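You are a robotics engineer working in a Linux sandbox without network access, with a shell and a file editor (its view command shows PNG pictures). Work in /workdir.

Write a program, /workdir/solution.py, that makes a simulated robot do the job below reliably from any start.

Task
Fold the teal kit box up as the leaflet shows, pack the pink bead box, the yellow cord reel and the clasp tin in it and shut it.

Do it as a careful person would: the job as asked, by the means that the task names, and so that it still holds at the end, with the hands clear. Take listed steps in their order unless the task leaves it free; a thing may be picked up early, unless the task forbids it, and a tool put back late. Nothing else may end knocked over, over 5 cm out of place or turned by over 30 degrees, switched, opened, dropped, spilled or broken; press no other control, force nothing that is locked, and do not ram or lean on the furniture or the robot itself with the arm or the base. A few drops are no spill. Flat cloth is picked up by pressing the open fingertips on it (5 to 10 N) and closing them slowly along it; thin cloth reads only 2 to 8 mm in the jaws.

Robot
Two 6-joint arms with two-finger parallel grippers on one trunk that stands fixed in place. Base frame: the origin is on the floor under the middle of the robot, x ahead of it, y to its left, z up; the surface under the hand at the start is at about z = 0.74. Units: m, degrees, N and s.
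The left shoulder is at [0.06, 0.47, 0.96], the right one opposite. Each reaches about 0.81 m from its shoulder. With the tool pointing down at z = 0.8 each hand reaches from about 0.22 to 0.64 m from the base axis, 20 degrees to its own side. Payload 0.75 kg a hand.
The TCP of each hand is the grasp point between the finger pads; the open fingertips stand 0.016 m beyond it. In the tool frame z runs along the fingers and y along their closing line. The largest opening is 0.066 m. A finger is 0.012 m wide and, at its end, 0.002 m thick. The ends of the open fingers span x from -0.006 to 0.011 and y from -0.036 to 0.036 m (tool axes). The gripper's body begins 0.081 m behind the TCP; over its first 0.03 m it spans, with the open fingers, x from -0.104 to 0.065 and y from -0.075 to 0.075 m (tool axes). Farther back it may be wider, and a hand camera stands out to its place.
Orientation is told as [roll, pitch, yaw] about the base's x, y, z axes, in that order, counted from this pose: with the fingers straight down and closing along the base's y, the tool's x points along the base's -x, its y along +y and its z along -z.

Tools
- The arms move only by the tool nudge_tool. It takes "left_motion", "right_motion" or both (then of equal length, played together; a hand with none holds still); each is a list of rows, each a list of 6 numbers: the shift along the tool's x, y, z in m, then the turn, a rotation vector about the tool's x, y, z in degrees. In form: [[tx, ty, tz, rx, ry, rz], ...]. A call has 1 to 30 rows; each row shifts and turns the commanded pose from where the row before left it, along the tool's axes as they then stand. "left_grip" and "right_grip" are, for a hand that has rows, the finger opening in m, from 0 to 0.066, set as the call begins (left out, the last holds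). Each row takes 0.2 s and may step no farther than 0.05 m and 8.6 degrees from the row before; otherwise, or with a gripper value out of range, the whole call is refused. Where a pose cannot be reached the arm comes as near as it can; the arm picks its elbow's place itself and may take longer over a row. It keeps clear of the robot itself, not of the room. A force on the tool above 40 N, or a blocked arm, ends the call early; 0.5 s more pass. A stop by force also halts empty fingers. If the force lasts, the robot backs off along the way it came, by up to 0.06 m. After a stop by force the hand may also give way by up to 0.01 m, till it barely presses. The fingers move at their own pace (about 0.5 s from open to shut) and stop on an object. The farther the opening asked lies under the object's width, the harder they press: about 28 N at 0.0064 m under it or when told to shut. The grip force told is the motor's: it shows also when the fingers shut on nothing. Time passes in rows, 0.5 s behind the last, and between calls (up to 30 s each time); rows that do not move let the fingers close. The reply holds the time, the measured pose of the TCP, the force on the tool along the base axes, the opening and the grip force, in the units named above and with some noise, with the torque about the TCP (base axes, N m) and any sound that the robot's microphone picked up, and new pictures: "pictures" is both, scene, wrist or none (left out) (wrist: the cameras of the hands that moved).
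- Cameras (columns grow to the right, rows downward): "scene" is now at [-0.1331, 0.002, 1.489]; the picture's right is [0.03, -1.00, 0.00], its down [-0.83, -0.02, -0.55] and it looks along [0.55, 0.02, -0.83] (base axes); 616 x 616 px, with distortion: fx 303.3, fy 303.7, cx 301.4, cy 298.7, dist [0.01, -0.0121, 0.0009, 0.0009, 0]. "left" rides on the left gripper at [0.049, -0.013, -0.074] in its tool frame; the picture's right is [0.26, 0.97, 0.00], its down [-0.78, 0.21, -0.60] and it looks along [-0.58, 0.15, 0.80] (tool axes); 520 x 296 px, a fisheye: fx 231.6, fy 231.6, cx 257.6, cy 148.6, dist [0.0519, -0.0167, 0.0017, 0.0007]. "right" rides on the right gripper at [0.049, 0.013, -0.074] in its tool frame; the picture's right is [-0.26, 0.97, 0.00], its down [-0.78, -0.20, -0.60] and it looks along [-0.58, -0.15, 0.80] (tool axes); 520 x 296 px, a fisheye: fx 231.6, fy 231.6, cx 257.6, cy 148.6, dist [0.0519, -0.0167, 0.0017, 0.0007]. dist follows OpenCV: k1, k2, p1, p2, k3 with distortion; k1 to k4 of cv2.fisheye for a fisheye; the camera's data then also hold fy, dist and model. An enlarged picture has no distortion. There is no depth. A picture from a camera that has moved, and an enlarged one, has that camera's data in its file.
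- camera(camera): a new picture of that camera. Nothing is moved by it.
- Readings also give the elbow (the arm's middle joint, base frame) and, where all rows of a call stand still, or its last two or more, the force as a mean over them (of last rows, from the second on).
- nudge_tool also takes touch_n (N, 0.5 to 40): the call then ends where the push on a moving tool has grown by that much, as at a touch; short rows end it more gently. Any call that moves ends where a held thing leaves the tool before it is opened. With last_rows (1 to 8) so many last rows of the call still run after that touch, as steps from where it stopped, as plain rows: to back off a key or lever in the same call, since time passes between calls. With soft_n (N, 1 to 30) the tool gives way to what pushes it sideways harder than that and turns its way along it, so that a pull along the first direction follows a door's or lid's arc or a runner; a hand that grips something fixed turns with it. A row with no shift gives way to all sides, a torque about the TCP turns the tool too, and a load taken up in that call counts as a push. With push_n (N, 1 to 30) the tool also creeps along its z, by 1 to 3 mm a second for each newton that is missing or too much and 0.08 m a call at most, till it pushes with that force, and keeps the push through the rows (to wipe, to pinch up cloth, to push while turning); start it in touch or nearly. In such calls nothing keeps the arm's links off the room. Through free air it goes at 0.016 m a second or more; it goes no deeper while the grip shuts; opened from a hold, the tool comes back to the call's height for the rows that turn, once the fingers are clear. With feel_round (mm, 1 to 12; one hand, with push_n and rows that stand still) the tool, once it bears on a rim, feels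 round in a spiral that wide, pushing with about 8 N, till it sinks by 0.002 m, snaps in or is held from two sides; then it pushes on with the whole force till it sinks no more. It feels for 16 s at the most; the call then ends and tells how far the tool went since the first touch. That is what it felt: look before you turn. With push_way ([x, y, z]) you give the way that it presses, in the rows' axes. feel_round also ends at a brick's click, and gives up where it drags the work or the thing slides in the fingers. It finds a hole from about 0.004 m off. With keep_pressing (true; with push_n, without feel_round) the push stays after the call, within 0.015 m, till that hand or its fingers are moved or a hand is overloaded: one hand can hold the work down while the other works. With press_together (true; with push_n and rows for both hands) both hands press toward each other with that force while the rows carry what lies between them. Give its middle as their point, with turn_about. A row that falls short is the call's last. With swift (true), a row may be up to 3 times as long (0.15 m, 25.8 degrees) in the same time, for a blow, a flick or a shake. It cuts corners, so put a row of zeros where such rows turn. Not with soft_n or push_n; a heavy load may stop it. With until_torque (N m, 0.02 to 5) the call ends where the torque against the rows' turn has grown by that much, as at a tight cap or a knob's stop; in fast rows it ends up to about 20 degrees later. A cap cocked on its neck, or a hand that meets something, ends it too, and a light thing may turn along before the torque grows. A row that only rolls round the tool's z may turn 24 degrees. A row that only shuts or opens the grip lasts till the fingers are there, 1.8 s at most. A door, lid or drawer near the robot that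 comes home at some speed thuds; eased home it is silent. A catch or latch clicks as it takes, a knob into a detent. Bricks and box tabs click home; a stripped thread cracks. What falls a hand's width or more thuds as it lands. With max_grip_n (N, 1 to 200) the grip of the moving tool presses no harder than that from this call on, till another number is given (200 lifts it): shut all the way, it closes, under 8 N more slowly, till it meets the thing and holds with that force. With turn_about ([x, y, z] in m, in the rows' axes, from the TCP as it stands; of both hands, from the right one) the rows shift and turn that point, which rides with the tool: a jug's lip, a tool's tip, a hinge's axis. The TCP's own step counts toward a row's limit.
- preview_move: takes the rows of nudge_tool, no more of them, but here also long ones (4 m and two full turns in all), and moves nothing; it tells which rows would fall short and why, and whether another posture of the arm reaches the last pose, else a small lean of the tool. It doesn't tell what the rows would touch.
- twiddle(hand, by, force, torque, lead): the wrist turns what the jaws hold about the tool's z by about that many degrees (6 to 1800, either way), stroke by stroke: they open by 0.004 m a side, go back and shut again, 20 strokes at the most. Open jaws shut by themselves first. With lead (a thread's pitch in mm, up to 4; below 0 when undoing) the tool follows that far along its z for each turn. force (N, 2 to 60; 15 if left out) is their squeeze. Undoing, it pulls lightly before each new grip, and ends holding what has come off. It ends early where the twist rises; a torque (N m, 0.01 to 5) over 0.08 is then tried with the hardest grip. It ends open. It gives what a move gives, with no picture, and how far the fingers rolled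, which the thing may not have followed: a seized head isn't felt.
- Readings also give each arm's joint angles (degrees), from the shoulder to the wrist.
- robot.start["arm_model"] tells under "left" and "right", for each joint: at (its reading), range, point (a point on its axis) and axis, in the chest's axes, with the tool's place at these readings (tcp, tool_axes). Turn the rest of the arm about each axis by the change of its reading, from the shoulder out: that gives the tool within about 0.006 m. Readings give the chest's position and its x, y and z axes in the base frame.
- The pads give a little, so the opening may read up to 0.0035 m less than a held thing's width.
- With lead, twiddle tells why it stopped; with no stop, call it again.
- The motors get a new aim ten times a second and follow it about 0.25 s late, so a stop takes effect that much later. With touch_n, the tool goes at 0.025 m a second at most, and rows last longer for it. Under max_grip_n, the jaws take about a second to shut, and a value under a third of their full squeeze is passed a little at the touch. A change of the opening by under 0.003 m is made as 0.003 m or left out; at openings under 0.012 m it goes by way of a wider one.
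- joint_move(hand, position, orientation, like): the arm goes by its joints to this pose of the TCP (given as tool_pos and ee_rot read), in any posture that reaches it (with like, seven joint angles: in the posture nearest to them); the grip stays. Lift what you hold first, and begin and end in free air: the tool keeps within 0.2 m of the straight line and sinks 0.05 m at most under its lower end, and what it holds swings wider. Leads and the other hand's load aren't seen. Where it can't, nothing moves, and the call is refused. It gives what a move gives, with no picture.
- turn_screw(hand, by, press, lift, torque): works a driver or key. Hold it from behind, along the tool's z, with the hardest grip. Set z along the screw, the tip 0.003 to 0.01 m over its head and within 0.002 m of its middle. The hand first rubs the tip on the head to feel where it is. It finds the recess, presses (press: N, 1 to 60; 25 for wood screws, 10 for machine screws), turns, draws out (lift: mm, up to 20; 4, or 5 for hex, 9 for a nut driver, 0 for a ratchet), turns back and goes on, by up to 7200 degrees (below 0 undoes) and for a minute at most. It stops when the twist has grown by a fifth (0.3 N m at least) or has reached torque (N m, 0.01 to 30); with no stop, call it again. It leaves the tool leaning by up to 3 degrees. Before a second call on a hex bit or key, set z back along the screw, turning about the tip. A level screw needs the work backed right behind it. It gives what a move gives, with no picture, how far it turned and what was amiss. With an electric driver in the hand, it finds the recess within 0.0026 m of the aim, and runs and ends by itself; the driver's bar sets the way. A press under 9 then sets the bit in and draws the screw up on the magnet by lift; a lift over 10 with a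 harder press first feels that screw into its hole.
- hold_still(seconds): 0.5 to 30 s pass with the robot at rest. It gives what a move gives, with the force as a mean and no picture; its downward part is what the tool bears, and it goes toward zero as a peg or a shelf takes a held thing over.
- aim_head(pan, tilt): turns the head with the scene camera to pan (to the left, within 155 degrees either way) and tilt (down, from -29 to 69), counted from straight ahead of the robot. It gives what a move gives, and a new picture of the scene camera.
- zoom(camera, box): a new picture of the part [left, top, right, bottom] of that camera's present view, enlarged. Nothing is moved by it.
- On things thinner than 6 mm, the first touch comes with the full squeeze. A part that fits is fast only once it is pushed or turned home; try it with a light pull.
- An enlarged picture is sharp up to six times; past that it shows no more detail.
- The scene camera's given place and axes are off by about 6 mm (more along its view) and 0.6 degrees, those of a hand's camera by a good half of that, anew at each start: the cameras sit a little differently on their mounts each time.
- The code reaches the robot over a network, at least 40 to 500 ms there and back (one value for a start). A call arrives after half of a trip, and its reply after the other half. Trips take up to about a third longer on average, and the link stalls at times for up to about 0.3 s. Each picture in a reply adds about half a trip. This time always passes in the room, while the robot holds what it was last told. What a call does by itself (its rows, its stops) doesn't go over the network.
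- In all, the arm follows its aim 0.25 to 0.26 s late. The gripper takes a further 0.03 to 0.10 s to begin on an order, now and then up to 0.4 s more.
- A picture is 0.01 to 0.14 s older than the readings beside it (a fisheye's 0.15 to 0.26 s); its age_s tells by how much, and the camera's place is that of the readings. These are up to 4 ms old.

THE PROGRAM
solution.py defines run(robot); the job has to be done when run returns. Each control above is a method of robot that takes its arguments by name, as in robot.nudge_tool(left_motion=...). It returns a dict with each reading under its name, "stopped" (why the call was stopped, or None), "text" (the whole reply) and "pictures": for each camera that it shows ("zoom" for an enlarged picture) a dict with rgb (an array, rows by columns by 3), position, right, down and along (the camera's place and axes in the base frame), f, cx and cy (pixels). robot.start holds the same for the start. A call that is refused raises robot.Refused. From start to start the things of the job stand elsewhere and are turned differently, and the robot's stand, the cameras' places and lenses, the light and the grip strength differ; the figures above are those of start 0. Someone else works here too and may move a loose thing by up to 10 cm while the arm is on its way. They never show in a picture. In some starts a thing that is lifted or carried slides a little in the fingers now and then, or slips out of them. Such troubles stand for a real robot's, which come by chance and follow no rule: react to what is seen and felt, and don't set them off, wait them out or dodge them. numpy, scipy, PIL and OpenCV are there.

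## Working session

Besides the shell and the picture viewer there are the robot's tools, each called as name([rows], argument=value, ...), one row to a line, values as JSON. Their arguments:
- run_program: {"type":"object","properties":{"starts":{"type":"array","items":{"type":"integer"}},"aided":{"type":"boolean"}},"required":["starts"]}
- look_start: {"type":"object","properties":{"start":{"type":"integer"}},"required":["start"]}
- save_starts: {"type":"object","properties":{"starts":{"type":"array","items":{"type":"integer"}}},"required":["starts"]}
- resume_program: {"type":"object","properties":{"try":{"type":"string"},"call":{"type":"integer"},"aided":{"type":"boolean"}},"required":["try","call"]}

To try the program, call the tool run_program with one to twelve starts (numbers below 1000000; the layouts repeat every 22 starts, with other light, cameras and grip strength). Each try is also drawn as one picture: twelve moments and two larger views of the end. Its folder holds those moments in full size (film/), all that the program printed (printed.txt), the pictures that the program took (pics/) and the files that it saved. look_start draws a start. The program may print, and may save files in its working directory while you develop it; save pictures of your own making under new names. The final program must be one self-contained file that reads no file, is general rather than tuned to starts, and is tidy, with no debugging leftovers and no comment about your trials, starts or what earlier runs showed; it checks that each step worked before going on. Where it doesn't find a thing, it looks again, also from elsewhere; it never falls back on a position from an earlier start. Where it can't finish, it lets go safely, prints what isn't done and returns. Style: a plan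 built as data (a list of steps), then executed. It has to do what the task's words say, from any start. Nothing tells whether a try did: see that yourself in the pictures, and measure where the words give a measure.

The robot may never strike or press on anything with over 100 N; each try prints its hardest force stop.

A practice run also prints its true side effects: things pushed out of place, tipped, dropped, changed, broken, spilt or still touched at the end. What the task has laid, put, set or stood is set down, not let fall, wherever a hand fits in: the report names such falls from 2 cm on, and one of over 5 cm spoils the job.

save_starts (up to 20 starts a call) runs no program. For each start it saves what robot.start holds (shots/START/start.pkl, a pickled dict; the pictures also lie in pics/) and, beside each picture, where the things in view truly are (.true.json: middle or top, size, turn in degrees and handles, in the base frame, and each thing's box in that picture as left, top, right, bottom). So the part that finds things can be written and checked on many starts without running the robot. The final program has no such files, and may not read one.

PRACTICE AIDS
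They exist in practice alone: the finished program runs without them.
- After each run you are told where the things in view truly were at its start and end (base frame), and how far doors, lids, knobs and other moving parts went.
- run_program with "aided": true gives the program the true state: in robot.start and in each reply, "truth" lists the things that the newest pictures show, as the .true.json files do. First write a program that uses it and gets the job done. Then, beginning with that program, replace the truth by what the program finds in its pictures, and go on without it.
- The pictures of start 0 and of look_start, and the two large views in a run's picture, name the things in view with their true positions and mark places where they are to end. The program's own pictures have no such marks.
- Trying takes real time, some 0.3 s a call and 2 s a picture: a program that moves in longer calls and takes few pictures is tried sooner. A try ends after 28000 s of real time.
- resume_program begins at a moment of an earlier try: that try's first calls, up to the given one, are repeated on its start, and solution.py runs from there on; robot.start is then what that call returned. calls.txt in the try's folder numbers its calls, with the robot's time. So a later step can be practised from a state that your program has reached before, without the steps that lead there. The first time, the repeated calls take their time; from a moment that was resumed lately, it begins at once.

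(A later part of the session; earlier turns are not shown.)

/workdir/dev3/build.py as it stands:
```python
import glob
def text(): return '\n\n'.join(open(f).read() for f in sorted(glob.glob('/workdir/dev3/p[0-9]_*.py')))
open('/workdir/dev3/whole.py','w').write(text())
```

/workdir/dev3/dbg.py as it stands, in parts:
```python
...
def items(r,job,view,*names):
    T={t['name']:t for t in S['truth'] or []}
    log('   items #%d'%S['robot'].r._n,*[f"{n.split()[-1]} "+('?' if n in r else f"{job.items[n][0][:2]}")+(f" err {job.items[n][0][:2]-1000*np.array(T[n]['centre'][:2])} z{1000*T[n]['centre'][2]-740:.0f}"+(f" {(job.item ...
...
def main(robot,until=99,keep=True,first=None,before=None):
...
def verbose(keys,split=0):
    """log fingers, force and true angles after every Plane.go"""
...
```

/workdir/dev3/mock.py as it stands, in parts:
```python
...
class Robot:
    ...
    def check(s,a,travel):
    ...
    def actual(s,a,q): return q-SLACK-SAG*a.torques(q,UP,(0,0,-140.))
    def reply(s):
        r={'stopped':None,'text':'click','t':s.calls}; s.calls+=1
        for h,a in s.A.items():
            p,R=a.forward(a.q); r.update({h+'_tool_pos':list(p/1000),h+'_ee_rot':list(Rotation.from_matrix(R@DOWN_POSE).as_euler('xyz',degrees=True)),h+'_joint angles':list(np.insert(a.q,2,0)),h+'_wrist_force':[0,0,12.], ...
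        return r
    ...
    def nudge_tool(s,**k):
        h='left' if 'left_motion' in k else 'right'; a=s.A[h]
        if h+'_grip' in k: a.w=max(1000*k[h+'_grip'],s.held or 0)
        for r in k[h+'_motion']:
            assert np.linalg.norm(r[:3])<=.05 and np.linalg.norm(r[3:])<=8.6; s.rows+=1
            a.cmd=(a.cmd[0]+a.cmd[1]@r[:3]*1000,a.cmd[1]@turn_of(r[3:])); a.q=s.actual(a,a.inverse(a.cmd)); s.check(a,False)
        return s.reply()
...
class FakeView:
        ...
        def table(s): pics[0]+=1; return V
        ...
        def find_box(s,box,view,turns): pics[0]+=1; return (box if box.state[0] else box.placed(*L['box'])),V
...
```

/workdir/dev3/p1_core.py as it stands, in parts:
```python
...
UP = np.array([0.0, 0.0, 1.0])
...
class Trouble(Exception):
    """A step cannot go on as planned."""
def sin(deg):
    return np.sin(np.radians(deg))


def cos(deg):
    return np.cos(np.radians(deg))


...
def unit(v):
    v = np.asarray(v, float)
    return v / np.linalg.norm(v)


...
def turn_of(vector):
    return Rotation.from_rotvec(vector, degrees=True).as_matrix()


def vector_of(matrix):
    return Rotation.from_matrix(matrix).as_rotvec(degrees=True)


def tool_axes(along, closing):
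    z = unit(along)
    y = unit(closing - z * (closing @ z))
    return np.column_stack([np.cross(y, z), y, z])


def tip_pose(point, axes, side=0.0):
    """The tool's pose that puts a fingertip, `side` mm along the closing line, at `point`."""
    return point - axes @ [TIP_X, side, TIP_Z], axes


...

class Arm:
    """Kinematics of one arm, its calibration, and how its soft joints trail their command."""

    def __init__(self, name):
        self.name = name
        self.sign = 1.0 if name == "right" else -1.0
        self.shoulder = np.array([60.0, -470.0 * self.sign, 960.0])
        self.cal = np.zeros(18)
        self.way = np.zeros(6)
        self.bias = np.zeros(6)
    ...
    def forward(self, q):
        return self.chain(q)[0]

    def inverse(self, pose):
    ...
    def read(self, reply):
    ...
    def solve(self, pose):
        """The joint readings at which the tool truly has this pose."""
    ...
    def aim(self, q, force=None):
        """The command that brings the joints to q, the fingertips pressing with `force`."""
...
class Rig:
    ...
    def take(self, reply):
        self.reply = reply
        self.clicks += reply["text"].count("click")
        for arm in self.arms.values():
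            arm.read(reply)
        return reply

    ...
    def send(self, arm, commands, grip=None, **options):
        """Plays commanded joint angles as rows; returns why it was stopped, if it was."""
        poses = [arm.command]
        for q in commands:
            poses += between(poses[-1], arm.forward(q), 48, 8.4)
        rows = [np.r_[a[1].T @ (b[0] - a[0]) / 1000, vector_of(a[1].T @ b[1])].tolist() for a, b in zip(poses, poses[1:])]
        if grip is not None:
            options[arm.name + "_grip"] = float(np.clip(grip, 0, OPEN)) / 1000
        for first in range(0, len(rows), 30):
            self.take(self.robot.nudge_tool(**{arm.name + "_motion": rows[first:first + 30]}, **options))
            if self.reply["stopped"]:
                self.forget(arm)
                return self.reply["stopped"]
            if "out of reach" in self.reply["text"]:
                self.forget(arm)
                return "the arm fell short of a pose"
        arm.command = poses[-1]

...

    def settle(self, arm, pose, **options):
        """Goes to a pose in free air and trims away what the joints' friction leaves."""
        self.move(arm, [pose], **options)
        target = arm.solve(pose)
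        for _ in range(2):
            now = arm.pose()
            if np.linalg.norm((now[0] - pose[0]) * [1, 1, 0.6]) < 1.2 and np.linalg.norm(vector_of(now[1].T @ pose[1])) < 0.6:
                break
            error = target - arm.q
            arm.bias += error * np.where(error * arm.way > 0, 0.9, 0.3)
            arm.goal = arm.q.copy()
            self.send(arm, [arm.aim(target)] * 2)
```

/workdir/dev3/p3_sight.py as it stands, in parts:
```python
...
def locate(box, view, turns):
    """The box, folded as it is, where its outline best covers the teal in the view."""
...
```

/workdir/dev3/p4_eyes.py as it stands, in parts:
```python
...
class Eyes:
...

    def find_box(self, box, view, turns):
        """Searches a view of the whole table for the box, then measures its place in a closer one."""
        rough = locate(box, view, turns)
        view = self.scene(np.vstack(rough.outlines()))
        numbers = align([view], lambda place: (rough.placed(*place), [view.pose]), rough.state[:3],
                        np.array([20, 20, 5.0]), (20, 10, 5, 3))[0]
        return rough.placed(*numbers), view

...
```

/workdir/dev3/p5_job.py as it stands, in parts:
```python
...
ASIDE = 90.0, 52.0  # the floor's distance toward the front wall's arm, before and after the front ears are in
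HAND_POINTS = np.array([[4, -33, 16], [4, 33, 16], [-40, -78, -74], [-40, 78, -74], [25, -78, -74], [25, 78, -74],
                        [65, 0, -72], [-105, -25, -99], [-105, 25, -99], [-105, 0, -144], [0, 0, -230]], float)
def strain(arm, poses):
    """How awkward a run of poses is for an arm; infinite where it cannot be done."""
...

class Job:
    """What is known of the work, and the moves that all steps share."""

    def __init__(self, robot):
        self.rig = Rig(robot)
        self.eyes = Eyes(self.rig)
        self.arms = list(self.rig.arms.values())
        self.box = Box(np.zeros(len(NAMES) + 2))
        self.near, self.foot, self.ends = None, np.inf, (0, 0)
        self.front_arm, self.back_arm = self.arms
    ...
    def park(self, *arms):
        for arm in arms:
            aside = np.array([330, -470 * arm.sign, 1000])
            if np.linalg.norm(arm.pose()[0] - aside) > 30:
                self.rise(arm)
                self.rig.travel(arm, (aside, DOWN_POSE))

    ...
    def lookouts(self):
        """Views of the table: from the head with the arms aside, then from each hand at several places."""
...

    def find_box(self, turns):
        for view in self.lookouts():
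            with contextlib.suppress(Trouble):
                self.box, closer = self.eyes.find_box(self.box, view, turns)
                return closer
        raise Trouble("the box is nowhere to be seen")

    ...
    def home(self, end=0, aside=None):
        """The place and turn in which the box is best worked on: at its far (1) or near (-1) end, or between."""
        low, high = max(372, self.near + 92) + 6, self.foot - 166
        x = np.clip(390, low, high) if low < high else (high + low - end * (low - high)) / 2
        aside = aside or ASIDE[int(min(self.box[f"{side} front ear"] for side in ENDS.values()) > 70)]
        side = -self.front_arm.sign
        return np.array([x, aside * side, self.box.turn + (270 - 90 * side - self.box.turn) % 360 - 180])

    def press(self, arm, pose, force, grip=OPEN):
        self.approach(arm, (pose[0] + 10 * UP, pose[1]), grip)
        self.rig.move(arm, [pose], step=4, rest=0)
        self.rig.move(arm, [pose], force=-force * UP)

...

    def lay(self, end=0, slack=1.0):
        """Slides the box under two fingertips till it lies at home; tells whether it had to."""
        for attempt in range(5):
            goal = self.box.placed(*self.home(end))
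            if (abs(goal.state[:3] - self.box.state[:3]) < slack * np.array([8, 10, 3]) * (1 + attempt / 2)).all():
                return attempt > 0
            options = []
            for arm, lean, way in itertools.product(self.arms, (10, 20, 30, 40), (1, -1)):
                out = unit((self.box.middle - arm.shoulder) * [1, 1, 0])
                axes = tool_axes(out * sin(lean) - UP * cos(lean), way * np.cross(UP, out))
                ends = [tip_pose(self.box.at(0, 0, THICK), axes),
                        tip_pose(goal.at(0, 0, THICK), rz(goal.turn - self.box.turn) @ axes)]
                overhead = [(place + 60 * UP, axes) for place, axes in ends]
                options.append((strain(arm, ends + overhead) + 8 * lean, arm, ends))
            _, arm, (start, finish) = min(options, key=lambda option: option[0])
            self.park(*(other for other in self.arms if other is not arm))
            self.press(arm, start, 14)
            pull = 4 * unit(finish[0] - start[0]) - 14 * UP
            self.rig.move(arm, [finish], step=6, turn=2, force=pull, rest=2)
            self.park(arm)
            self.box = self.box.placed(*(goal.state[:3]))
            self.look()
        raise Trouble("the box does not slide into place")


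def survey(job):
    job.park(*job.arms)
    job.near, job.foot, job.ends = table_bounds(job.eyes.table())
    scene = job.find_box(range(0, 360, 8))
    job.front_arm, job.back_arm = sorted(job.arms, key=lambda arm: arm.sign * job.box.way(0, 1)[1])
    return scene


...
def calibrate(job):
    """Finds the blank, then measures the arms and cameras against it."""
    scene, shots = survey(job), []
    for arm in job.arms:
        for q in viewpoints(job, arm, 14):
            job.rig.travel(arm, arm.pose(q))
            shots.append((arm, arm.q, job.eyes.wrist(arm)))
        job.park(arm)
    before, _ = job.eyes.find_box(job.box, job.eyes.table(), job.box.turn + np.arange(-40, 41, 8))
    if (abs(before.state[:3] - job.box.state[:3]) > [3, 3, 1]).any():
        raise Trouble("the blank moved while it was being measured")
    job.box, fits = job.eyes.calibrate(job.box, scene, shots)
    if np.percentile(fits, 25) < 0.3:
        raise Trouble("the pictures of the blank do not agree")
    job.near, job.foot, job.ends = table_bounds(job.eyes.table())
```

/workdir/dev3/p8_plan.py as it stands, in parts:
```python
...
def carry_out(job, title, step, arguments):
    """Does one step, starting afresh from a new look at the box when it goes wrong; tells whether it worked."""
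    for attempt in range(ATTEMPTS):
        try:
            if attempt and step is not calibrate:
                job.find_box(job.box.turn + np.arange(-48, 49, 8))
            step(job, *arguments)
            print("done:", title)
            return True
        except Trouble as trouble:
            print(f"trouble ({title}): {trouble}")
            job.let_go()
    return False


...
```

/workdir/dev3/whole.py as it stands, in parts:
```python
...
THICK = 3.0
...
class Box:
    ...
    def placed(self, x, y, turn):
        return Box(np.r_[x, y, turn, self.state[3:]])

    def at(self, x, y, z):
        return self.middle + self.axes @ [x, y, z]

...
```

```bash
cd /workdir; for d in runs/072_*; do stat -c '%y %n' $d/job_0003.pkl $d/log.txt | cut -c12-19,36-; done; cat dev3/mock.py | head -100; cat dev3/mockall.sh
```

```text
21:34:35 runs/072_start0/job_0003.pkl
21:36:49 runs/072_start0/log.txt
21:34:35 runs/072_start1/job_0003.pkl
21:48:25 runs/072_start1/log.txt
21:34:33 runs/072_start19/job_0003.pkl
21:36:56 runs/072_start19/log.txt
21:34:34 runs/072_start4/job_0003.pkl
21:37:53 runs/072_start4/log.txt
"""dry run without the simulator: kinematics only, ideal box"""
import sys,pickle,time,traceback; sys.path.insert(0,'/workdir/dev3')
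import whole as W
from whole import *
np.set_printoptions(precision=0,suppress=True,linewidth=200)
LAY=pickle.load(open('/workdir/tmp/layouts.pkl','rb'))
def seg(a,b,n=6): return np.linspace(a,b,n)
BODY=np.vstack([seg([-40,-78,-74],[-40,78,-74]),seg([25,-78,-74],[25,78,-74]),seg([-40,-78,-109],[-40,78,-109]),seg([25,-78,-109],[25,78,-109]),[[65,-20,-72],[65,20,-72],[65,0,-92]],seg([-105,-25,-99],[-105,25,-99],3),seg([-105,-25,-144],[-105,25,-144],3),seg([-70,0,-99],[-70,0,-144],2),seg([0,0,-110],[0,0,-230])])
class Robot:
    class Refused(Exception): pass
    def __init__(s,n):
        s.start=pickle.load(open(f'/workdir/shots/{n}/start.pkl','rb')); s.A={h:Arm(h) for h in('left','right')}; s.calls=0; s.rows=0; s.worst={}; s.step=''; s.held=None; s.job=None
        for a in s.A.values(): a.read(s.start); a.cmd=a.forward(a.q); a.w=66
    def note(s,k,v):
        if v<s.worst.get(k,(1e9,))[0]: s.worst[k]=(round(v),s.step+':%d'%[f.lineno for f in traceback.extract_stack() if 'whole' in f.filename][0])
    def pts(s,a):
        p,R=a.forward(a.q); f=np.array([[4,sd*(a.w/2+b*.3),16-b] for sd in(1,-1) for b in range(0,80,15)]); _,_,P=a.chain(a.q)
        h=p+np.vstack([BODY,f])@R.T; up=UP*max(0,TABLE+2-h[len(BODY):,2].min()); return h+up,seg(P[2],P[3],8)+up
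    def check(s,a,travel):
        (h1,f1),(h2,f2)=[s.pts(b) for b in s.A.values()]; d=lambda x,y:np.linalg.norm(x[:,None]-y,axis=2).min()
        s.note('hands'+' shut'*('shut' in s.step),min(d(h1,h2),d(h1,f2)-30,d(f1,h2)-30,d(f1,f2)-60)); J=s.job
        if J and J.near:
            s.note('leaflet'+'T'*travel,J.room(a.forward(a.q))); h=s.pts(a)[0]
            s.note('body z',h[:len(BODY),2].min()-TABLE)
            if travel and 'measure' not in s.step:
                o=np.vstack([seg(p,q,10) for ol in J.box.outlines() for p,q in zip(ol,np.roll(ol,1,0))]); s.note('boxT',d(h,o))
            if travel: s.note('zT',h[:,2].min()-TABLE)
            s.note('platform',min([p[0] for p in h if p[2]<840]+[999]))
    def actual(s,a,q): return q-SLACK-SAG*a.torques(q,UP,(0,0,-140.))
    def reply(s):
        r={'stopped':None,'text':'click','t':s.calls}; s.calls+=1
        for h,a in s.A.items():
            p,R=a.forward(a.q); r.update({h+'_tool_pos':list(p/1000),h+'_ee_rot':list(Rotation.from_matrix(R@DOWN_POSE).as_euler('xyz',degrees=True)),h+'_joint angles':list(np.insert(a.q,2,0)),h+'_wrist_force':[0,0,12.],h+'_opening':a.w/1000})
        return r
    def joint_move(s,hand,position,orientation,like):
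        a=s.A[hand]; q=np.delete(like,2); a.cmd=a.forward(q)
        for a.q in np.linspace(a.q,s.actual(a,q),10): s.check(a,True)
        return s.reply()
    def nudge_tool(s,**k):
        h='left' if 'left_motion' in k else 'right'; a=s.A[h]
        if h+'_grip' in k: a.w=max(1000*k[h+'_grip'],s.held or 0)
        for r in k[h+'_motion']:
            assert np.linalg.norm(r[:3])<=.05 and np.linalg.norm(r[3:])<=8.6; s.rows+=1
            a.cmd=(a.cmd[0]+a.cmd[1]@r[:3]*1000,a.cmd[1]@turn_of(r[3:])); a.q=s.actual(a,a.inverse(a.cmd)); s.check(a,False)
        return s.reply()
    def hold_still(s,seconds): return s.reply()
class FakeView:
    def from_above(s,h):
        n,f,e=s.B; x,y=GROUND[...,0],GROUND[...,1]; t=(x>n)&(x<n+480)&(y>-620)&(y<560)&~((x>f)&(y>e[0])&(y<e[1]))
        for c,_ in s.I.values(): t&=np.hypot(x-c[0],y-c[1])>35
        return {'table':t,'teal':t&False}
def go(n,verbose=False,jitter=None):
    L=LAY[n]; rb=Robot(n); T={}; I={k:(v[0].copy(),v[1]) for k,v in L['items'].items()}; V=FakeView(); near,foot,ends=L['bounds']; mid=np.mean(ends); V.B=(near,foot,(min(ends[0],mid-150),max(ends[1],min(mid+150,170)))); V.I=I; pics=[0]; moves=[]
    if jitter is not None:
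        for k in I: I[k]=(I[k][0]+np.r_[jitter.uniform(-60,60,2),0],jitter.uniform(0,180))
    class Eyes(W.RealEyes):
        def __init__(s,rig):
            rb.aim_head=lambda **k:rb.start; super().__init__(rig)
        def table(s): pics[0]+=1; return V
        def wrist(s,arm): pics[0]+=1; return V
        def find_box(s,box,view,turns): pics[0]+=1; return (box if box.state[0] else box.placed(*L['box'])),V
        def calibrate(s,box,scene,shots): return box,np.ones(5)
        def track(s,box,moved,arm=None): pics[0]+=1+bool(arm); return box.folded({k:T.get(k,0) for k in moved})
    W.Eyes=Eyes; W.table_bounds=lambda v:V.B; W.misfit=lambda *a:0; W.find_items=lambda v:dict(I)
    def wrap(name,after):
        f=ORIG.setdefault(name,getattr(W,name))
        def g(*a):
            r=f(*a); after(*a); return r
        setattr(W,name,g)
    def st(job,plane,length,angle,*k):
        p=cur[2][0]; seq={'w':[0,13,34,70,88],'s':[0,8,24,37,68,80],'f':[0,11,31,57,72],'i':[0,6,17]}['i' if 'inner' in p else p.split()[-1][0]]; T[p]=min([v for v in seq if v>angle+1]+[99])
    wrap('stroke',st); wrap('press_side',lambda j,a,k:T.update({'far side':88})); wrap('fold_ear',lambda j,a,e:T.update({e:87})); wrap('brace',lambda *a:0); wrap('lift_front',lambda *a:0); wrap('lock_front',lambda j:T.update({'front wall':89.5,'inner wall':96})); wrap('lift_by_wing',lambda j:0)
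    def pre(name,upd):
        f=ORIG.setdefault(name,getattr(W,name))
        def g(*a): T.update(upd); return f(*a)
        setattr(W,name,g)
    pre('brace',{'near side':92}); pre('lift_front',{'front wall':46,'inner wall':15}); pre('lift_by_wing',{'back wall':11})
    wrap('stand_lid_up',lambda j,p,w:T.update({'back wall':88,'lid':92} if 'shut' in cur[0] else {'back wall':33}))
    f0=ORIG.setdefault('move_item',W.move_item)
    def mv(job,name,goals):
        rb.held=ITEMS[name][1]-2; t=time.time(); bw=best_way(job,name,goals); pts=obstacles(job,name); cw=carrying(job,name,*bw)[1]; moves.append(f'{name.split()[-1]} {bw[0].name[0]} lean {bw[2]} gaps {clearance(pts,cw[0]):.0f}/{clearance(pts,cw[-1],ITEMS[name][1]+8):.0f} h{max(p[0][2] for p in cw)-cw[0][0][2]:.0f} {time.time()-t:.1f}s')
        W.find_items=lambda v:dict(job.items); f0(job,name,goals); I[name]=job.items[name]=(bw[3],bw[4]-90); W.find_items=lambda v:dict(I); rb.held=None
    W.move_item=mv
    job=rb.job=W.Job(rb)
    for cur in W.PLAN:
        rb.step=cur[0]
        try: cur[1](job,*cur[2])
        except Trouble as e:
            print(n,'TROUBLE',cur[0],e,[(f.name,f.lineno) for f in traceback.extract_tb(e.__traceback__)][1:]); break
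    print(n,'calls',rb.calls,'rows',rb.rows,'pics',pics[0],' '.join(f"{k}={v[0]}({v[1][-14:]})" for k,v in sorted(rb.worst.items())))
    if verbose: print(n,'  ','; '.join(moves))
ORIG={}; W.RealEyes=W.Eyes
if __name__=='__main__':
    for n in map(int,sys.argv[1:]): go(n,True)
cd /workdir; (OMP_NUM_THREADS=1 python3 dev3/mock.py 0 1 2 3 4 5 6 7 8 9 10 > tmp/m1.txt 2>&1 &  OMP_NUM_THREADS=1 python3 dev3/mock.py 11 12 13 14 15 16 17 18 19 20 21 > tmp/m2.txt 2>&1; wait); cat tmp/m1.txt tmp/m2.txt > tmp/m.txt
```

```bash
cd /workdir; python3 - <<'E'
import re
p='dev3/p1_core.py'; s=open(p).read()
s=s.replace('''class Arm:
    """Kinematics''','''def rows_along(poses):
    return [np.r_[a[1].T @ (b[0] - a[0]) / 1000, vector_of(a[1].T @ b[1])].tolist() for a, b in zip(poses, poses[1:])]


class Arm:
    """Kinematics''')
s=s.replace('''        rows = [np.r_[a[1].T @ (b[0] - a[0]) / 1000, vector_of(a[1].T @ b[1])].tolist() for a, b in zip(poses, poses[1:])]
''','''        rows = rows_along(poses)
''')
s=s.replace('''    def settle(self, arm''','''    def slide(self, paths, push):
        """Leads both tools along their paths together, each pressing down on what it drags."""
        rows = {}
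        for arm, path in paths.items():
            force = push * (0.3 * unit(path[-1][0] - path[0][0]) - UP)
            poses = [arm.command] + [arm.forward(arm.aim(arm.solve(pose), force)) for pose in path[1:] + path[-1:] * 2]
            rows[arm.name + "_motion"], arm.command = rows_along(poses), poses[-1]
        if self.take(self.robot.nudge_tool(**rows))["stopped"]:
            raise Trouble(self.reply["stopped"])

    def settle(self, arm''')
open(p,'w').write(s)
p='dev3/p5_job.py'; s=open(p).read()
a=s.index('    def lay(self'); b=s.index('def survey')
s=s[:a]+'''    def lay(self, end=0, slack=1.0):
        """Slides the box home, with a finger on its floor and one on its lid; tells whether it had to."""
        for attempt in range(5):
            start, goal = self.box.state[:3], self.home(end)
            if (abs(goal - start) < slack * np.array([8, 10, 3]) * (1 + attempt / 2)).all():
                return attempt > 0
            count = min(28, 4 + int((abs(goal - start) / [7, 7, 1.5]).max()))
            boxes = [self.box.placed(*place) for place in np.linspace(start, goal, count)]
            paths = {arm: drag_path(arm, [box.at(0, y, THICK) for box in boxes])
                     for arm, y in ((self.front_arm, 15), (self.back_arm, -245))}
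            self.park(self.back_arm)
            for arm, path in paths.items():
                self.press(arm, path[0], 12, 0)
            self.rig.slide(paths, 12)
            self.find_box()
        raise Trouble("the box does not slide into place")


'''+s[b:]
s=s.replace('''class Job:
''','''def drag_path(arm, points):
    """The poses, as upright as the reach allows, that lead a fingertip along these points."""
    def path(lean):
        outs = [unit((point - arm.shoulder) * [1, 1, 0]) for point in points]
        return [tip_pose(point, tool_axes(out * sin(lean) - UP * cos(lean), np.cross(UP, out))) for point, out in zip(points, outs)]

    return min((path(lean) for lean in (8, 18, 28, 38)),
               key=lambda poses: strain(arm, poses + [(place + 60 * UP, axes) for place, axes in poses]) // 200)


class Job:
''')
s=s.replace('''    def find_box(self, turns):
        for view in self.lookouts():
            with contextlib.suppress(Trouble):
                self.box, closer = self.eyes.find_box(self.box, view, turns)
''','''    def find_box(self, doubt=48):
        for view in self.lookouts():
            with contextlib.suppress(Trouble):
                self.box, closer = self.eyes.find_box(self.box, view, doubt)
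''')
s=s.replace("job.find_box(range(0, 360, 8))","job.find_box(176)")
s=s.replace("job.eyes.table(), job.box.turn + np.arange(-40, 41, 8))","job.eyes.table(), 40)")
open(p,'w').write(s)
p='dev3/p4_eyes.py'; s=open(p).read()
s=s.replace('''    def find_box(self, box, view, turns):
        """Searches a view of the whole table for the box, then measures its place in a closer one."""
        rough = locate(box, view, turns)
''','''    def find_box(self, box, view, doubt):
        """Searches a view for the box, turned by up to `doubt` degrees, then measures its place in a closer one."""
        rough = locate(box, view, box.turn + np.arange(-doubt, doubt + 1, 8))
''')
open(p,'w').write(s)
p='dev3/p8_plan.py'; s=open(p).read()
s=s.replace("job.find_box(job.box.turn + np.arange(-48, 49, 8))","job.find_box()")
open(p,'w').write(s)
p='dev3/mock.py'; s=open(p).read()
s=s.replace('''        h='left' if 'left_motion' in k else 'right'; a=s.A[h]
        if h+'_grip' in k: a.w=max(1000*k[h+'_grip'],s.held or 0)
        for r in k[h+'_motion']:
            assert np.linalg.norm(r[:3])<=.05 and np.linalg.norm(r[3:])<=8.6; s.rows+=1
            a.cmd=(a.cmd[0]+a.cmd[1]@r[:3]*1000,a.cmd[1]@turn_of(r[3:])); a.q=s.actual(a,a.inverse(a.cmd)); s.check(a,False)
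''','''        H=[h for h in s.A if h+'_motion' in k]; assert len({len(k[h+'_motion']) for h in H})==1 and len(k[H[0]+'_motion'])<=30
        for i in range(len(k[H[0]+'_motion'])):
          for h in H:
            a=s.A[h]; r=k[h+'_motion'][i]
            if h+'_grip' in k: a.w=max(1000*k[h+'_grip'],s.held or 0)
            assert np.linalg.norm(r[:3])<=.05 and np.linalg.norm(r[3:])<=8.6; s.rows+=1
            a.cmd=(a.cmd[0]+a.cmd[1]@r[:3]*1000,a.cmd[1]@turn_of(r[3:])); a.q=s.actual(a,a.inverse(a.cmd)); s.check(a,False)
        if len(H)==2: s.job.box=s.job.box.placed(*s.goal)
''')
s=s.replace("    job=rb.job=W.Job(rb)\n","    job=rb.job=W.Job(rb); hm=job.home\n    def home(*a):\n        rb.goal=hm(*a); return rb.goal\n    job.home=home\n")
open(p,'w').write(s)
E
python3 dev3/build.py; time bash dev3/mockall.sh; grep -E "TROUBLE|Error|calls" tmp/m.txt | cut -c1-260
```

```text
0 calls 694 rows 2266 pics 154 body z=16(k wall up:1271) boxT=24(r wing up:1043) hands=27(k wall up:1267) hands shut=99(t the lid:1315) leaflet=63(r side up:1042) leafletT=94(r side up:1043) platform=187(r side up:1042) zT=44(r wing up:1043)
1 calls 694 rows 2236 pics 154 body z=16(k wall up:1271) boxT=24(r wing up:1043) hands=27(k wall up:1267) hands shut=99(t the lid:1315) leaflet=12(cord reel:1503) leafletT=53(cord reel:1503) platform=187(r side up:1042) zT=44(r wing up:1043)
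2 calls 694 rows 2230 pics 154 body z=16(k wall up:1271) boxT=24(r wing up:1043) hands=27(k wall up:1267) hands shut=99(t the lid:1315) leaflet=17(r side up:1042) leafletT=39(cord reel:1503) platform=187(r side up:1042) zT=44(r wing up:1043)
3 calls 694 rows 2234 pics 154 body z=16(k wall up:1271) boxT=24(r wing up:1043) hands=27(k wall up:1267) hands shut=99(t the lid:1315) leaflet=75(r side up:1042) leafletT=106(r side up:1043) platform=187(r side up:1042) zT=44(r wing up:1043)
4 calls 694 rows 2251 pics 154 body z=16(k wall up:1271) boxT=24(r wing up:1043) hands=27(k wall up:1267) hands shut=99(t the lid:1315) leaflet=63(work area:1483) leafletT=77(work area:1483) platform=187(r side up:1042) zT=44(r wing up:1043)
5 TROUBLE loosen the inner wall a pose is out of the left arm's reach [('crease', 1036), ('lay', 872), ('press', 849), ('approach', 781), ('settle', 269), ('move', 244), ('solve', 155), ('inverse', 121)]
5 calls 67 rows 130 pics 42 body z=90(work area:1483) boxT=112(nner wall:1036) hands=112( the blank:911) leaflet=166(work area:1483) leafletT=128( the blank:914) platform=292( the blank:914) zT=55( the blank:914)
6 calls 677 rows 2168 pics 151 body z=16(k wall up:1271) boxT=24(r wing up:1043) hands=27(k wall up:1267) hands shut=99(t the lid:1315) leaflet=29(cord reel:1503) leafletT=82(cord reel:1503) platform=202(r side up:1042) zT=44(r wing up:1043)
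7 calls 678 rows 2195 pics 151 body z=16(k wall up:1271) boxT=24(r wing up:1043) hands=27(k wall up:1267) hands shut=99(t the lid:1315) leaflet=9(cord reel:1503) leafletT=44(cord reel:1503) platform=187(r side up:1042) zT=44(r wing up:1043)
8 calls 677 rows 2157 pics 151 body z=16(k wall up:1271) boxT=24(r wing up:1043) hands=27(k wall up:1267) hands shut=99(t the lid:1315) leaflet=21(cord reel:1503) leafletT=72(cord reel:1503) platform=195(r side up:1042) zT=44(r wing up:1043)
9 calls 694 rows 2249 pics 154 body z=16(k wall up:1271) boxT=24(r wing up:1043) hands=27(k wall up:1267) hands shut=99(t the lid:1315) leaflet=12(cord reel:1503) leafletT=33(cord reel:1503) platform=184(nner wall:1036) zT=44(r wing up:1043)
10 calls 694 rows 2217 pics 154 body z=16(k wall up:1271) boxT=24(r wing up:1043) hands=27(k wall up:1267) hands shut=99(t the lid:1315) leaflet=36(cord reel:1503) leafletT=63(work area:1483) platform=187(r side up:1042) zT=44(r wing up:1043)
11 calls 694 rows 2242 pics 154 body z=16(k wall up:1271) boxT=24(r wing up:1043) hands=27(k wall up:1267) hands shut=99(t the lid:1315) leaflet=61(work area:1483) leafletT=95(work area:1483) platform=187(r side up:1042) zT=44(r wing up:1043)
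12 calls 694 rows 2259 pics 154 body z=16(k wall up:1271) boxT=24(r wing up:1043) hands=27(k wall up:1267) hands shut=99(t the lid:1315) leaflet=15(r wing up:1042) leafletT=45(r side up:1038) platform=187(r side up:1042) zT=44(r wing up:1043)
13 calls 678 rows 2173 pics 151 body z=16(k wall up:1271) boxT=24(r wing up:1043) hands=27(k wall up:1267) hands shut=99(t the lid:1315) leaflet=26(cord reel:1503) leafletT=40(cord reel:1503) platform=187(r side up:1042) zT=44(r wing up:1043)
14 calls 694 rows 2246 pics 154 body z=16(k wall up:1271) boxT=24(r wing up:1043) hands=27(k wall up:1267) hands shut=99(t the lid:1315) leaflet=102(r side up:1042) leafletT=133(r side up:1038) platform=203(r side up:1042) zT=44(r wing up:1043)
15 calls 710 rows 2298 pics 157 body z=16(k wall up:1271) boxT=24(r wing up:1043) hands=27(k wall up:1267) hands shut=99(t the lid:1315) leaflet=31(r side up:1042) leafletT=62(r side up:1043) platform=187(r side up:1042) zT=44(r wing up:1043)
16 calls 678 rows 2195 pics 151 body z=16(k wall up:1271) boxT=24(r wing up:1043) hands=27(k wall up:1267) hands shut=99(t the lid:1315) leaflet=28(cord reel:1503) leafletT=78(cord reel:1503) platform=193(r side up:1042) zT=44(r wing up:1043)
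17 TROUBLE loosen the inner wall a pose is out of the left arm's reach [('crease', 1036), ('lay', 872), ('press', 849), ('approach', 781), ('settle', 269), ('move', 244), ('solve', 155), ('inverse', 121)]
17 calls 67 rows 123 pics 42 body z=79(work area:1483) boxT=113(nner wall:1036) hands=161( the blank:911) leaflet=34(work area:1483) leafletT=84(work area:1483) platform=304( the blank:914) zT=58( the blank:914)
18 calls 710 rows 2281 pics 157 body z=16(k wall up:1271) boxT=24(r wing up:1043) hands=27(k wall up:1267) hands shut=99(t the lid:1315) leaflet=52(work area:1483) leafletT=86(work area:1483) platform=187(r side up:1042) zT=44(r wing up:1043)
19 calls 830 rows 2718 pics 171 body z=16(k wall up:1271) boxT=25(r wing up:1043) hands=27(k wall up:1267) hands shut=99(t the lid:1315) leaflet=-5(r side up:1042) leafletT=22(work area:1483) platform=97(nner wall:1036) zT=44(r wing up:1043)
20 calls 678 rows 2172 pics 151 body z=16(k wall up:1271) boxT=24(r wing up:1043) hands=27(k wall up:1267) hands shut=99(t the lid:1315) leaflet=62(cord reel:1503) leafletT=94(r side up:1043) platform=187(r side up:1042) zT=44(r wing up:1043)
21 calls 694 rows 2231 pics 154 body z=16(k wall up:1271) boxT=24(r wing up:1043) hands=27(k wall up:1267) hands shut=99(t the lid:1315) leaflet=99(r side up:1042) leafletT=97( the blank:914) platform=199(r side up:1042) zT=44(r wing up:1043)
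real	1m35.579s
user	3m2.964s
sys	0m0.615s
```

```bash
cd /workdir; python3 - <<'E'
p='dev3/p5_job.py'; s=open(p).read()
a=s.index('def drag_path'); b=s.index('class Job')
s=s[:a]+'''def drag_path(arm, points):
    """The cost and the poses of leading a fingertip along these points, as upright as the reach allows."""
    options = []
    for lean in (8, 18, 28, 38):
        outs = [unit((point - arm.shoulder) * [1, 1, 0]) for point in points]
        poses = [tip_pose(point, tool_axes(out * sin(lean) - UP * cos(lean), np.cross(UP, out)))
                 for point, out in zip(points, outs)]
        cramped = max(0, 290 + 2 * lean - min(point[0] for point in points))
        options.append((strain(arm, poses + [(place + 60 * UP, axes) for place, axes in poses]) + lean + cramped, poses))
    return min(options, key=lambda option: option[0])


'''+s[b:]
s=s.replace('''            paths = {arm: drag_path(arm, [box.at(0, y, THICK) for box in boxes])
                     for arm, y in ((self.front_arm, 15), (self.back_arm, -245))}
''','''            options = [{arm: drag_path(arm, [box.at(0, y, THICK) for box in boxes])
                        for arm, y in zip((self.front_arm, self.back_arm), spots)}
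                       for spots in DRAG_SPOTS[:1 if self.box["far side"] > 4 else None]]
            best = min(options, key=lambda option: sum(cost for cost, _ in option.values()))
            paths = {arm: path for arm, (_, path) in best.items()}
''')
s=s.replace('''HAND_POINTS =''','''DRAG_SPOTS = (15, -245), (70, -180), (120, -120), (180, -60)  # where along the box two fingers may press to slide it
HAND_POINTS =''',1)
s=s.replace("with a finger on its floor and one on its lid","under a finger of each hand")
open(p,'w').write(s)
E
python3 dev3/build.py; python3 dev3/mock.py 5 17 19 9 0 | grep -E "TROUBLE|Error|calls" | cut -c1-260
```

```text
5 calls 694 rows 2278 pics 154 body z=16(k wall up:1277) boxT=24(r wing up:1049) hands=27(k wall up:1273) hands shut=99(t the lid:1321) leaflet=106(clasp tin:1509) leafletT=128( the blank:920) platform=195(r side up:1048) zT=44(r wing up:1049)
17 calls 694 rows 2268 pics 154 body z=16(k wall up:1277) boxT=24(r wing up:1049) hands=27(k wall up:1273) hands shut=99(t the lid:1321) leaflet=34(work area:1489) leafletT=84(work area:1489) platform=187(r side up:1048) zT=44(r wing up:1049)
19 calls 830 rows 2717 pics 171 body z=16(k wall up:1277) boxT=25(r wing up:1049) hands=27(k wall up:1273) hands shut=99(t the lid:1321) leaflet=-5(r side up:1048) leafletT=22(work area:1489) platform=176(r side up:1048) zT=44(r wing up:1049)
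9 calls 694 rows 2248 pics 154 body z=16(k wall up:1277) boxT=24(r wing up:1049) hands=27(k wall up:1273) hands shut=99(t the lid:1321) leaflet=12(cord reel:1509) leafletT=33(cord reel:1509) platform=187(r side up:1048) zT=44(r wing up:1049)
0 calls 694 rows 2266 pics 154 body z=16(k wall up:1277) boxT=24(r wing up:1049) hands=27(k wall up:1273) hands shut=99(t the lid:1321) leaflet=63(r side up:1048) leafletT=94(r side up:1049) platform=187(r side up:1048) zT=44(r wing up:1049)
```

```bash
cd /workdir; python3 - <<'E'
p='dev3/p5_job.py'; s=open(p).read()
a=s.index('def drag_path'); b=s.index('class Job')
s=s[:a]+s[b:]
s=s.replace('''    def lay(self''','''    def drag_path(self, arm, points):
        """The cost and the poses of leading a fingertip along these points, as upright as the reach allows."""
        options, outs = [], [unit((point - arm.shoulder) * [1, 1, 0]) for point in points]
        for lean in (8, 18, 28, 38):
            poses = [tip_pose(point, tool_axes(out * sin(lean) - UP * cos(lean), np.cross(UP, out)))
                     for point, out in zip(points, outs)]
            cramped = max(0, max(290 + 2 * lean, self.near + 40) - min(point[0] for point in points))
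            options.append((strain(arm, poses + [(place + 60 * UP, axes) for place, axes in poses]) + lean + cramped, poses))
        return min(options, key=lambda option: option[0])

    def lay(self''')
s=s.replace("{arm: drag_path(","{arm: self.drag_path(")
open(p,'w').write(s)
E
python3 dev3/build.py; python3 dev3/mock.py 5 | cut -c1-200
cat > solution.py <<'E'
import sys; sys.path.insert(0,'/workdir/dev3')
import dbg
def run(robot):
    if robot.start['t']>0:
        dbg.W.ATTEMPTS=1
        dbg.verbose(['back wall','lid','lid flap','left lid wing','right lid wing','left side','right side'])
    dbg.main(robot)
E
ls runs/072_start1/job*|tail -2
```

```text
5 calls 694 rows 2278 pics 154 body z=16(k wall up:1275) boxT=24(r wing up:1047) hands=27(k wall up:1271) hands shut=99(t the lid:1319) leaflet=106(clasp tin:1507) leafletT=128( the blank:918) platfor
5    box l lean 0 gaps 73/28 h38 0.1s; reel l lean 0 gaps 18/45 h38 0.3s; box l lean 0 gaps 60/7 h73 0.3s; reel l lean -10 gaps 99/12 h73 0.5s; tin r lean -10 gaps 99/5 h110 0.8s
runs/072_start1/job_0946.pkl
runs/072_start1/job_0965.pkl
```

resume_program(try="072_start1", call=964, aided=true)

```text
start 1: the program ran to its end; ended at 1361 s after 50 calls; force stops 0; side effects: none; picture: runs/073_start1/film.png
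truly, at the start (base frame, m): teal kit box middle [0.351, -0.028, 0.741], turned -12.0 degrees; pink bead box middle [0.333, 0.405, 0.75], turned -164.0 degrees; teal kit box inside top [0.351, -0.026, 0.743], turned -12.0 degrees; yellow cord reel middle [0.632, 0.269, 0.75], turned -134.0 degrees; clasp tin middle [0.389, -0.368, 0.749], turned 93.0 degrees; teal kit box lid middle [0.395, 0.189, 0.741], turned to 0.0 degrees (shut 90.0, open 0.0); teal kit box lid flap middle [0.416, 0.29, 0.741], turned to 0.0 degrees (shut 90.0, open 0.0); teal kit box left lid wing middle [0.295, 0.213, 0.741], turned to 0.0 degrees (shut 90.0, open 0.0); teal kit box front wall middle [0.328, -0.139, 0.741], turned to -0.0 degrees (shut 90.0, open 0.0); teal kit box wall top middle [0.322, -0.168, 0.741], turned to -0.0 degrees (shut 90.0, open 0.0); teal kit box right lid wing middle [0.496, 0.172, 0.741], turned to 0.0 degrees (shut 90.0, open 0.0); teal kit box inner wall middle [0.316, -0.197, 0.741], turned to -0.0 degrees (shut 90.0, open 0.0); teal kit box back wall middle [0.374, 0.083, 0.741], turned to -0.0 degrees (shut 90.0, open 0.0); teal kit box right front ear middle [0.439, -0.161, 0.741], turned to -0.0 degrees (shut 90.0, open 0.0); teal kit box left front ear middle [0.218, -0.116, 0.741], turned to -0.0 degrees (shut 90.0, open 0.0); teal kit box left back ear middle [0.263, 0.105, 0.741], turned to 0.0 degrees (shut 90.0, open 0.0)
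truly, at the end (base frame, m): teal kit box middle [0.39, -0.084, 0.741], turned -3.0 degrees; pink bead box middle [0.364, -0.054, 0.753], turned 132.0 degrees; teal kit box inside top [0.39, -0.082, 0.743], turned -3.0 degrees; yellow cord reel middle [0.424, -0.111, 0.753], turned -132.0 degrees; clasp tin middle [0.361, -0.126, 0.752], turned 139.0 degrees; resin bangle middle [0.48, -0.78, 0.889], turned 0.0 degrees; teal kit box wall top middle [0.386, -0.167, 0.795], turned to 83.0 degrees (shut 90.0, open 0.0); teal kit box front wall middle [0.386, -0.17, 0.768], turned to 89.5 degrees (shut 90.0, open 0.0); teal kit box left front ear middle [0.329, -0.164, 0.768], turned to 89.6 degrees (shut 90.0, open 0.0); teal kit box inner wall middle [0.386, -0.163, 0.769], turned to 96.1 degrees (shut 90.0, open 0.0)
truly, parts that move: teal kit box lid turns from 90 (shut) to 0 (open) degrees: 0 at the start, -1.6 to 70 on the way, 37.4 at the end; teal kit box lid flap turns from 90 (shut) to 0 (open) degrees: 0 at the start, 0 to 131.6 on the way, 70 at the end; teal kit box left lid wing turns from 90 (shut) to 0 (open) degrees: 0 at the start, 0 to 158.6 on the way, 87.7 at the end; teal kit box front wall turns from 90 (shut) to 0 (open) degrees: -0 at the start, -0.2 to 90.7 on the way, 89.5 at the end; teal kit box wall top turns from 90 (shut) to 0 (open) degrees: -0 at the start, -0 to 97.7 on the way, 83 at the end; teal kit box right lid wing turns from 90 (shut) to 0 (open) degrees: 0 at the start, 0 to 159.4 on the way, 86 at the end; teal kit box inner wall turns from 90 (shut) to 0 (open) degrees: -0 at the start, -0 to 110.6 on the way, 96.1 at the end; teal kit box back wall turns from 90 (shut) to 0 (open) degrees: -0 at the start, -1.2 to 90.5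 on the way, 48.8 at the end
```

```bash
cd /workdir; dev/l 073 | cut -c1-200; ls runs/073_start1/pics | head -50 | tr '\n' ' '
```

```text
resumed /workdir/runs/072_start1/job_0965.pkl
=== 17 shut the lid #2 t=1286 real=0
   look 83 #3 [391.  -65.3 178.4] err [ 2.  -3.6 -0.3] bw=29 lid=1(-1)
   look 82 #10 [391.1 -65.3 178.4] err [ 2.3 -3.5 -0.3]
  #13 aim [189.9  82.6] f1=[190.2  83.3] f2=[231.5  37.6] a=-48 w=62 F=[1. 1.] lid=-1 lf=69 llw=88 rlw=85 ls=90 rs=89
  #14 aim [-23.7 175.5] f1=[-23.  174.6] f2=[ 18.4 129. ] a=-48 w=62 F=[2. 1.] lid=8 lf=69 llw=88 rlw=85 ls=90 rs=89
  #15 aim [-35.   90.5] f1=[-35.9  95.2] f2=[ 5.1 48.6] a=-49 w=62 F=[1. 4.] bw=90 lid=34 llw=88 rlw=85
  #16 aim [221.2  66. ] f1=[220.2  64.9] f2=[220.2  64.9] a=-30 w=0 F=[-1. -3.] bw=90 lid=34 llw=88 rlw=85
  #17 aim [-42.6  81. ] f1=[-40.8  82.2] f2=[ 2.8 38. ] a=-45 w=62 F=[3. 5.] bw=90 lid=49 lf=69 rlw=87
  #18 aim [181.2 124.7] f1=[183.9 121.9] f2=[183.9 121.9] a=-45 w=0 F=[-0. -2.] bw=90 lid=49 lf=69 llw=88 rlw=87
  #19 aim [156.8 101.8] f1=[158.4  99.8] f2=[158.4  99.8] a=-45 w=0 F=[3. 0.] bw=90 lid=50 lf=69 rlw=87
  #20 aim [-42.6  81. ] f1=[-42.3  81.4] f2=[ 1.2 37.5] a=-45 w=62 F=[5. 6.] bw=90 lid=50 lf=70 rlw=87
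  #21 aim [152.1 102.9] f1=[154.3  99.4] f2=[154.3  99.4] a=-45 w=0 F=[ 5. -1.] bw=90 lid=48 lf=78 rlw=87
  #22 aim [-43.9  78.7] f1=[-44.3  82.4] f2=[ 0.5 38.9] a=-44 w=62 F=[11. 13.] bw=90 lid=48 lf=80 rlw=87
  #23 aim [154.4  94.8] f1=[153.1  94.3] f2=[153.1  94.3] a=-45 w=0 F=[0. 1.] bw=90 lid=49 lf=85 rlw=87
  #24 aim [-45.1  76.4] f1=[-45.8  81.6] f2=[ 0.  39.2] a=-43 w=62 F=[ 9. 13.] bw=90 lid=49 lf=85 rlw=87
  #25 aim [156.3  86.7] f1=[155.1  86.8] f2=[155.1  86.8] a=-45 w=0 F=[-0.  2.] bw=90 lid=51 lf=87 rlw=87
  #26 aim [-46.1  74. ] f1=[-47.7  80.2] f2=[-0.9 39.4] a=-41 w=62 F=[ 9. 10.] bw=90 lid=51 lf=87 rlw=87
  #27 aim [157.7  79.5] f1=[156.7  79.5] f2=[156.7  79.5] a=-45 w=0 F=[2. 2.] bw=90 lid=53 lf=90 rlw=87
  #28 aim [-46.8  72.4] f1=[-48.7  79.2] f2=[-1.2 39.2] a=-40 w=62 F=[7. 9.] bw=90 lid=53 lf=90 rlw=87
  #29 aim [158.5  75. ] f1=[157.7  74.9] f2=[157.7  74.9] a=-45 w=0 F=[0. 2.] bw=90 lid=55 lf=91 rlw=87
  #30 aim [-47.4  70.8] f1=[-49.5  78. ] f2=[-1.3 38.4] a=-39 w=62 F=[ 7. 11.] bw=90 lid=55 lf=90 rlw=87
  #31 aim [159.1  70.4] f1=[158.3  69.9] f2=[158.3  69.9] a=-45 w=0 F=[2. 1.] bw=90 lid=56 lf=92 rlw=87
  #32 aim [-47.9  69.1] f1=[-49.9  77. ] f2=[-1.2 37.9] a=-39 w=62 F=[ 5. 10.] bw=90 lid=56 lf=92 rlw=87
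  #33 aim [159.6  66.9] f1=[159.   66.4] f2=[159.   66.4] a=-45 w=0 F=[2. 1.] bw=90 lid=58 lf=92 rlw=87
  #34 aim [-48.4  67.4] f1=[-50.5  76.5] f2=[-1.3 38. ] a=-38 w=62 F=[6. 9.] bw=90 lid=58 lf=93 rlw=88
  #35 aim [160.2  65.3] f1=[159.9  64.4] f2=[159.9  64.4] a=-45 w=0 F=[2. 1.] bw=90 lid=58 lf=93 rlw=88
  #36 aim [-48.8  65.7] f1=[-50.9  75.9] f2=[-1.5 38.2] a=-37 w=62 F=[ 7. 10.] bw=90 lid=58 lf=93 rlw=88
  #37 aim [160.9  63.6] f1=[160.2  62.4] f2=[160.2  62.4] a=-45 w=0 F=[1. 1.] bw=90 lid=59 lf=93 rlw=88
  #38 aim [148  92] f1=[152.3  88.2] f2=[152.3  88.2] a=-45 w=0 F=[2. 1.] bw=88 lid=56 lf=112 rlw=87
  #39 aim [148  80] f1=[151.4  77.5] f2=[151.4  77.5] a=-44 w=0 F=[2. 1.] bw=85 lid=61 lf=115 rlw=87
  #40 aim [148  68] f1=[151.4  64.8] f2=[151.4  64.8] a=-45 w=0 F=[3. 0.] bw=84 lid=67 lf=117 rlw=88
  #41 aim [148  58] f1=[150.5  55.6] f2=[150.5  55.6] a=-45 w=0 F=[2. 2.] bw=85 lid=70 lf=118 rlw=88
  #42 aim [148  90] f1=[152.7  80.7] f2=[152.7  80.7] a=-44 w=0 F=[ 2. -6.] bw=90 lid=56 lf=118 rlw=87
  #43 aim [-23.8  87.7] f1=[-23.3  86.7] f2=[26.1 49.8] a=-37 w=62 F=[-3. -1.] bw=74 lid=46 lf=70 rlw=86
   look 35 #49 [392.9 -59.5 177. ] err [ 2.9 24.2 -0.4] bw=81 lid=6
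## trouble (shut the lid): the lid does not stay shut
GAVE UP
1029_zoom.json 1029_zoom.png 1036_zoom.json 1036_zoom.png 1039_left.json 1039_left.png 1040_left.json 1040_left.png 1041_left.json 1041_left.png 1042_right.json 1042_right.png 1043_left.json 1043_left.png 1044_right.json 1044_right.png 1045_right.json 1045_right.png 1046_left.json 1046_left.png 1047_right.json 1047_right.png 1048_left.json 1048_left.png 1049_right.json 1049_right.png 1050_left.json 1050_left.png 1051_right.json 1051_right.png 1052_left.json 1052_left.png 1053_right.json 1053_right.png 1055_left.json 1055_left.png 1056_right.json 1056_right.png 1057_left.json 1057_left.png 1058_right.json 1058_right.png 1059_left.json 1059_left.png 1060_right.json 1060_right.png 1061_left.json 1061_left.png 1062_right.json 1062_right.png 
```

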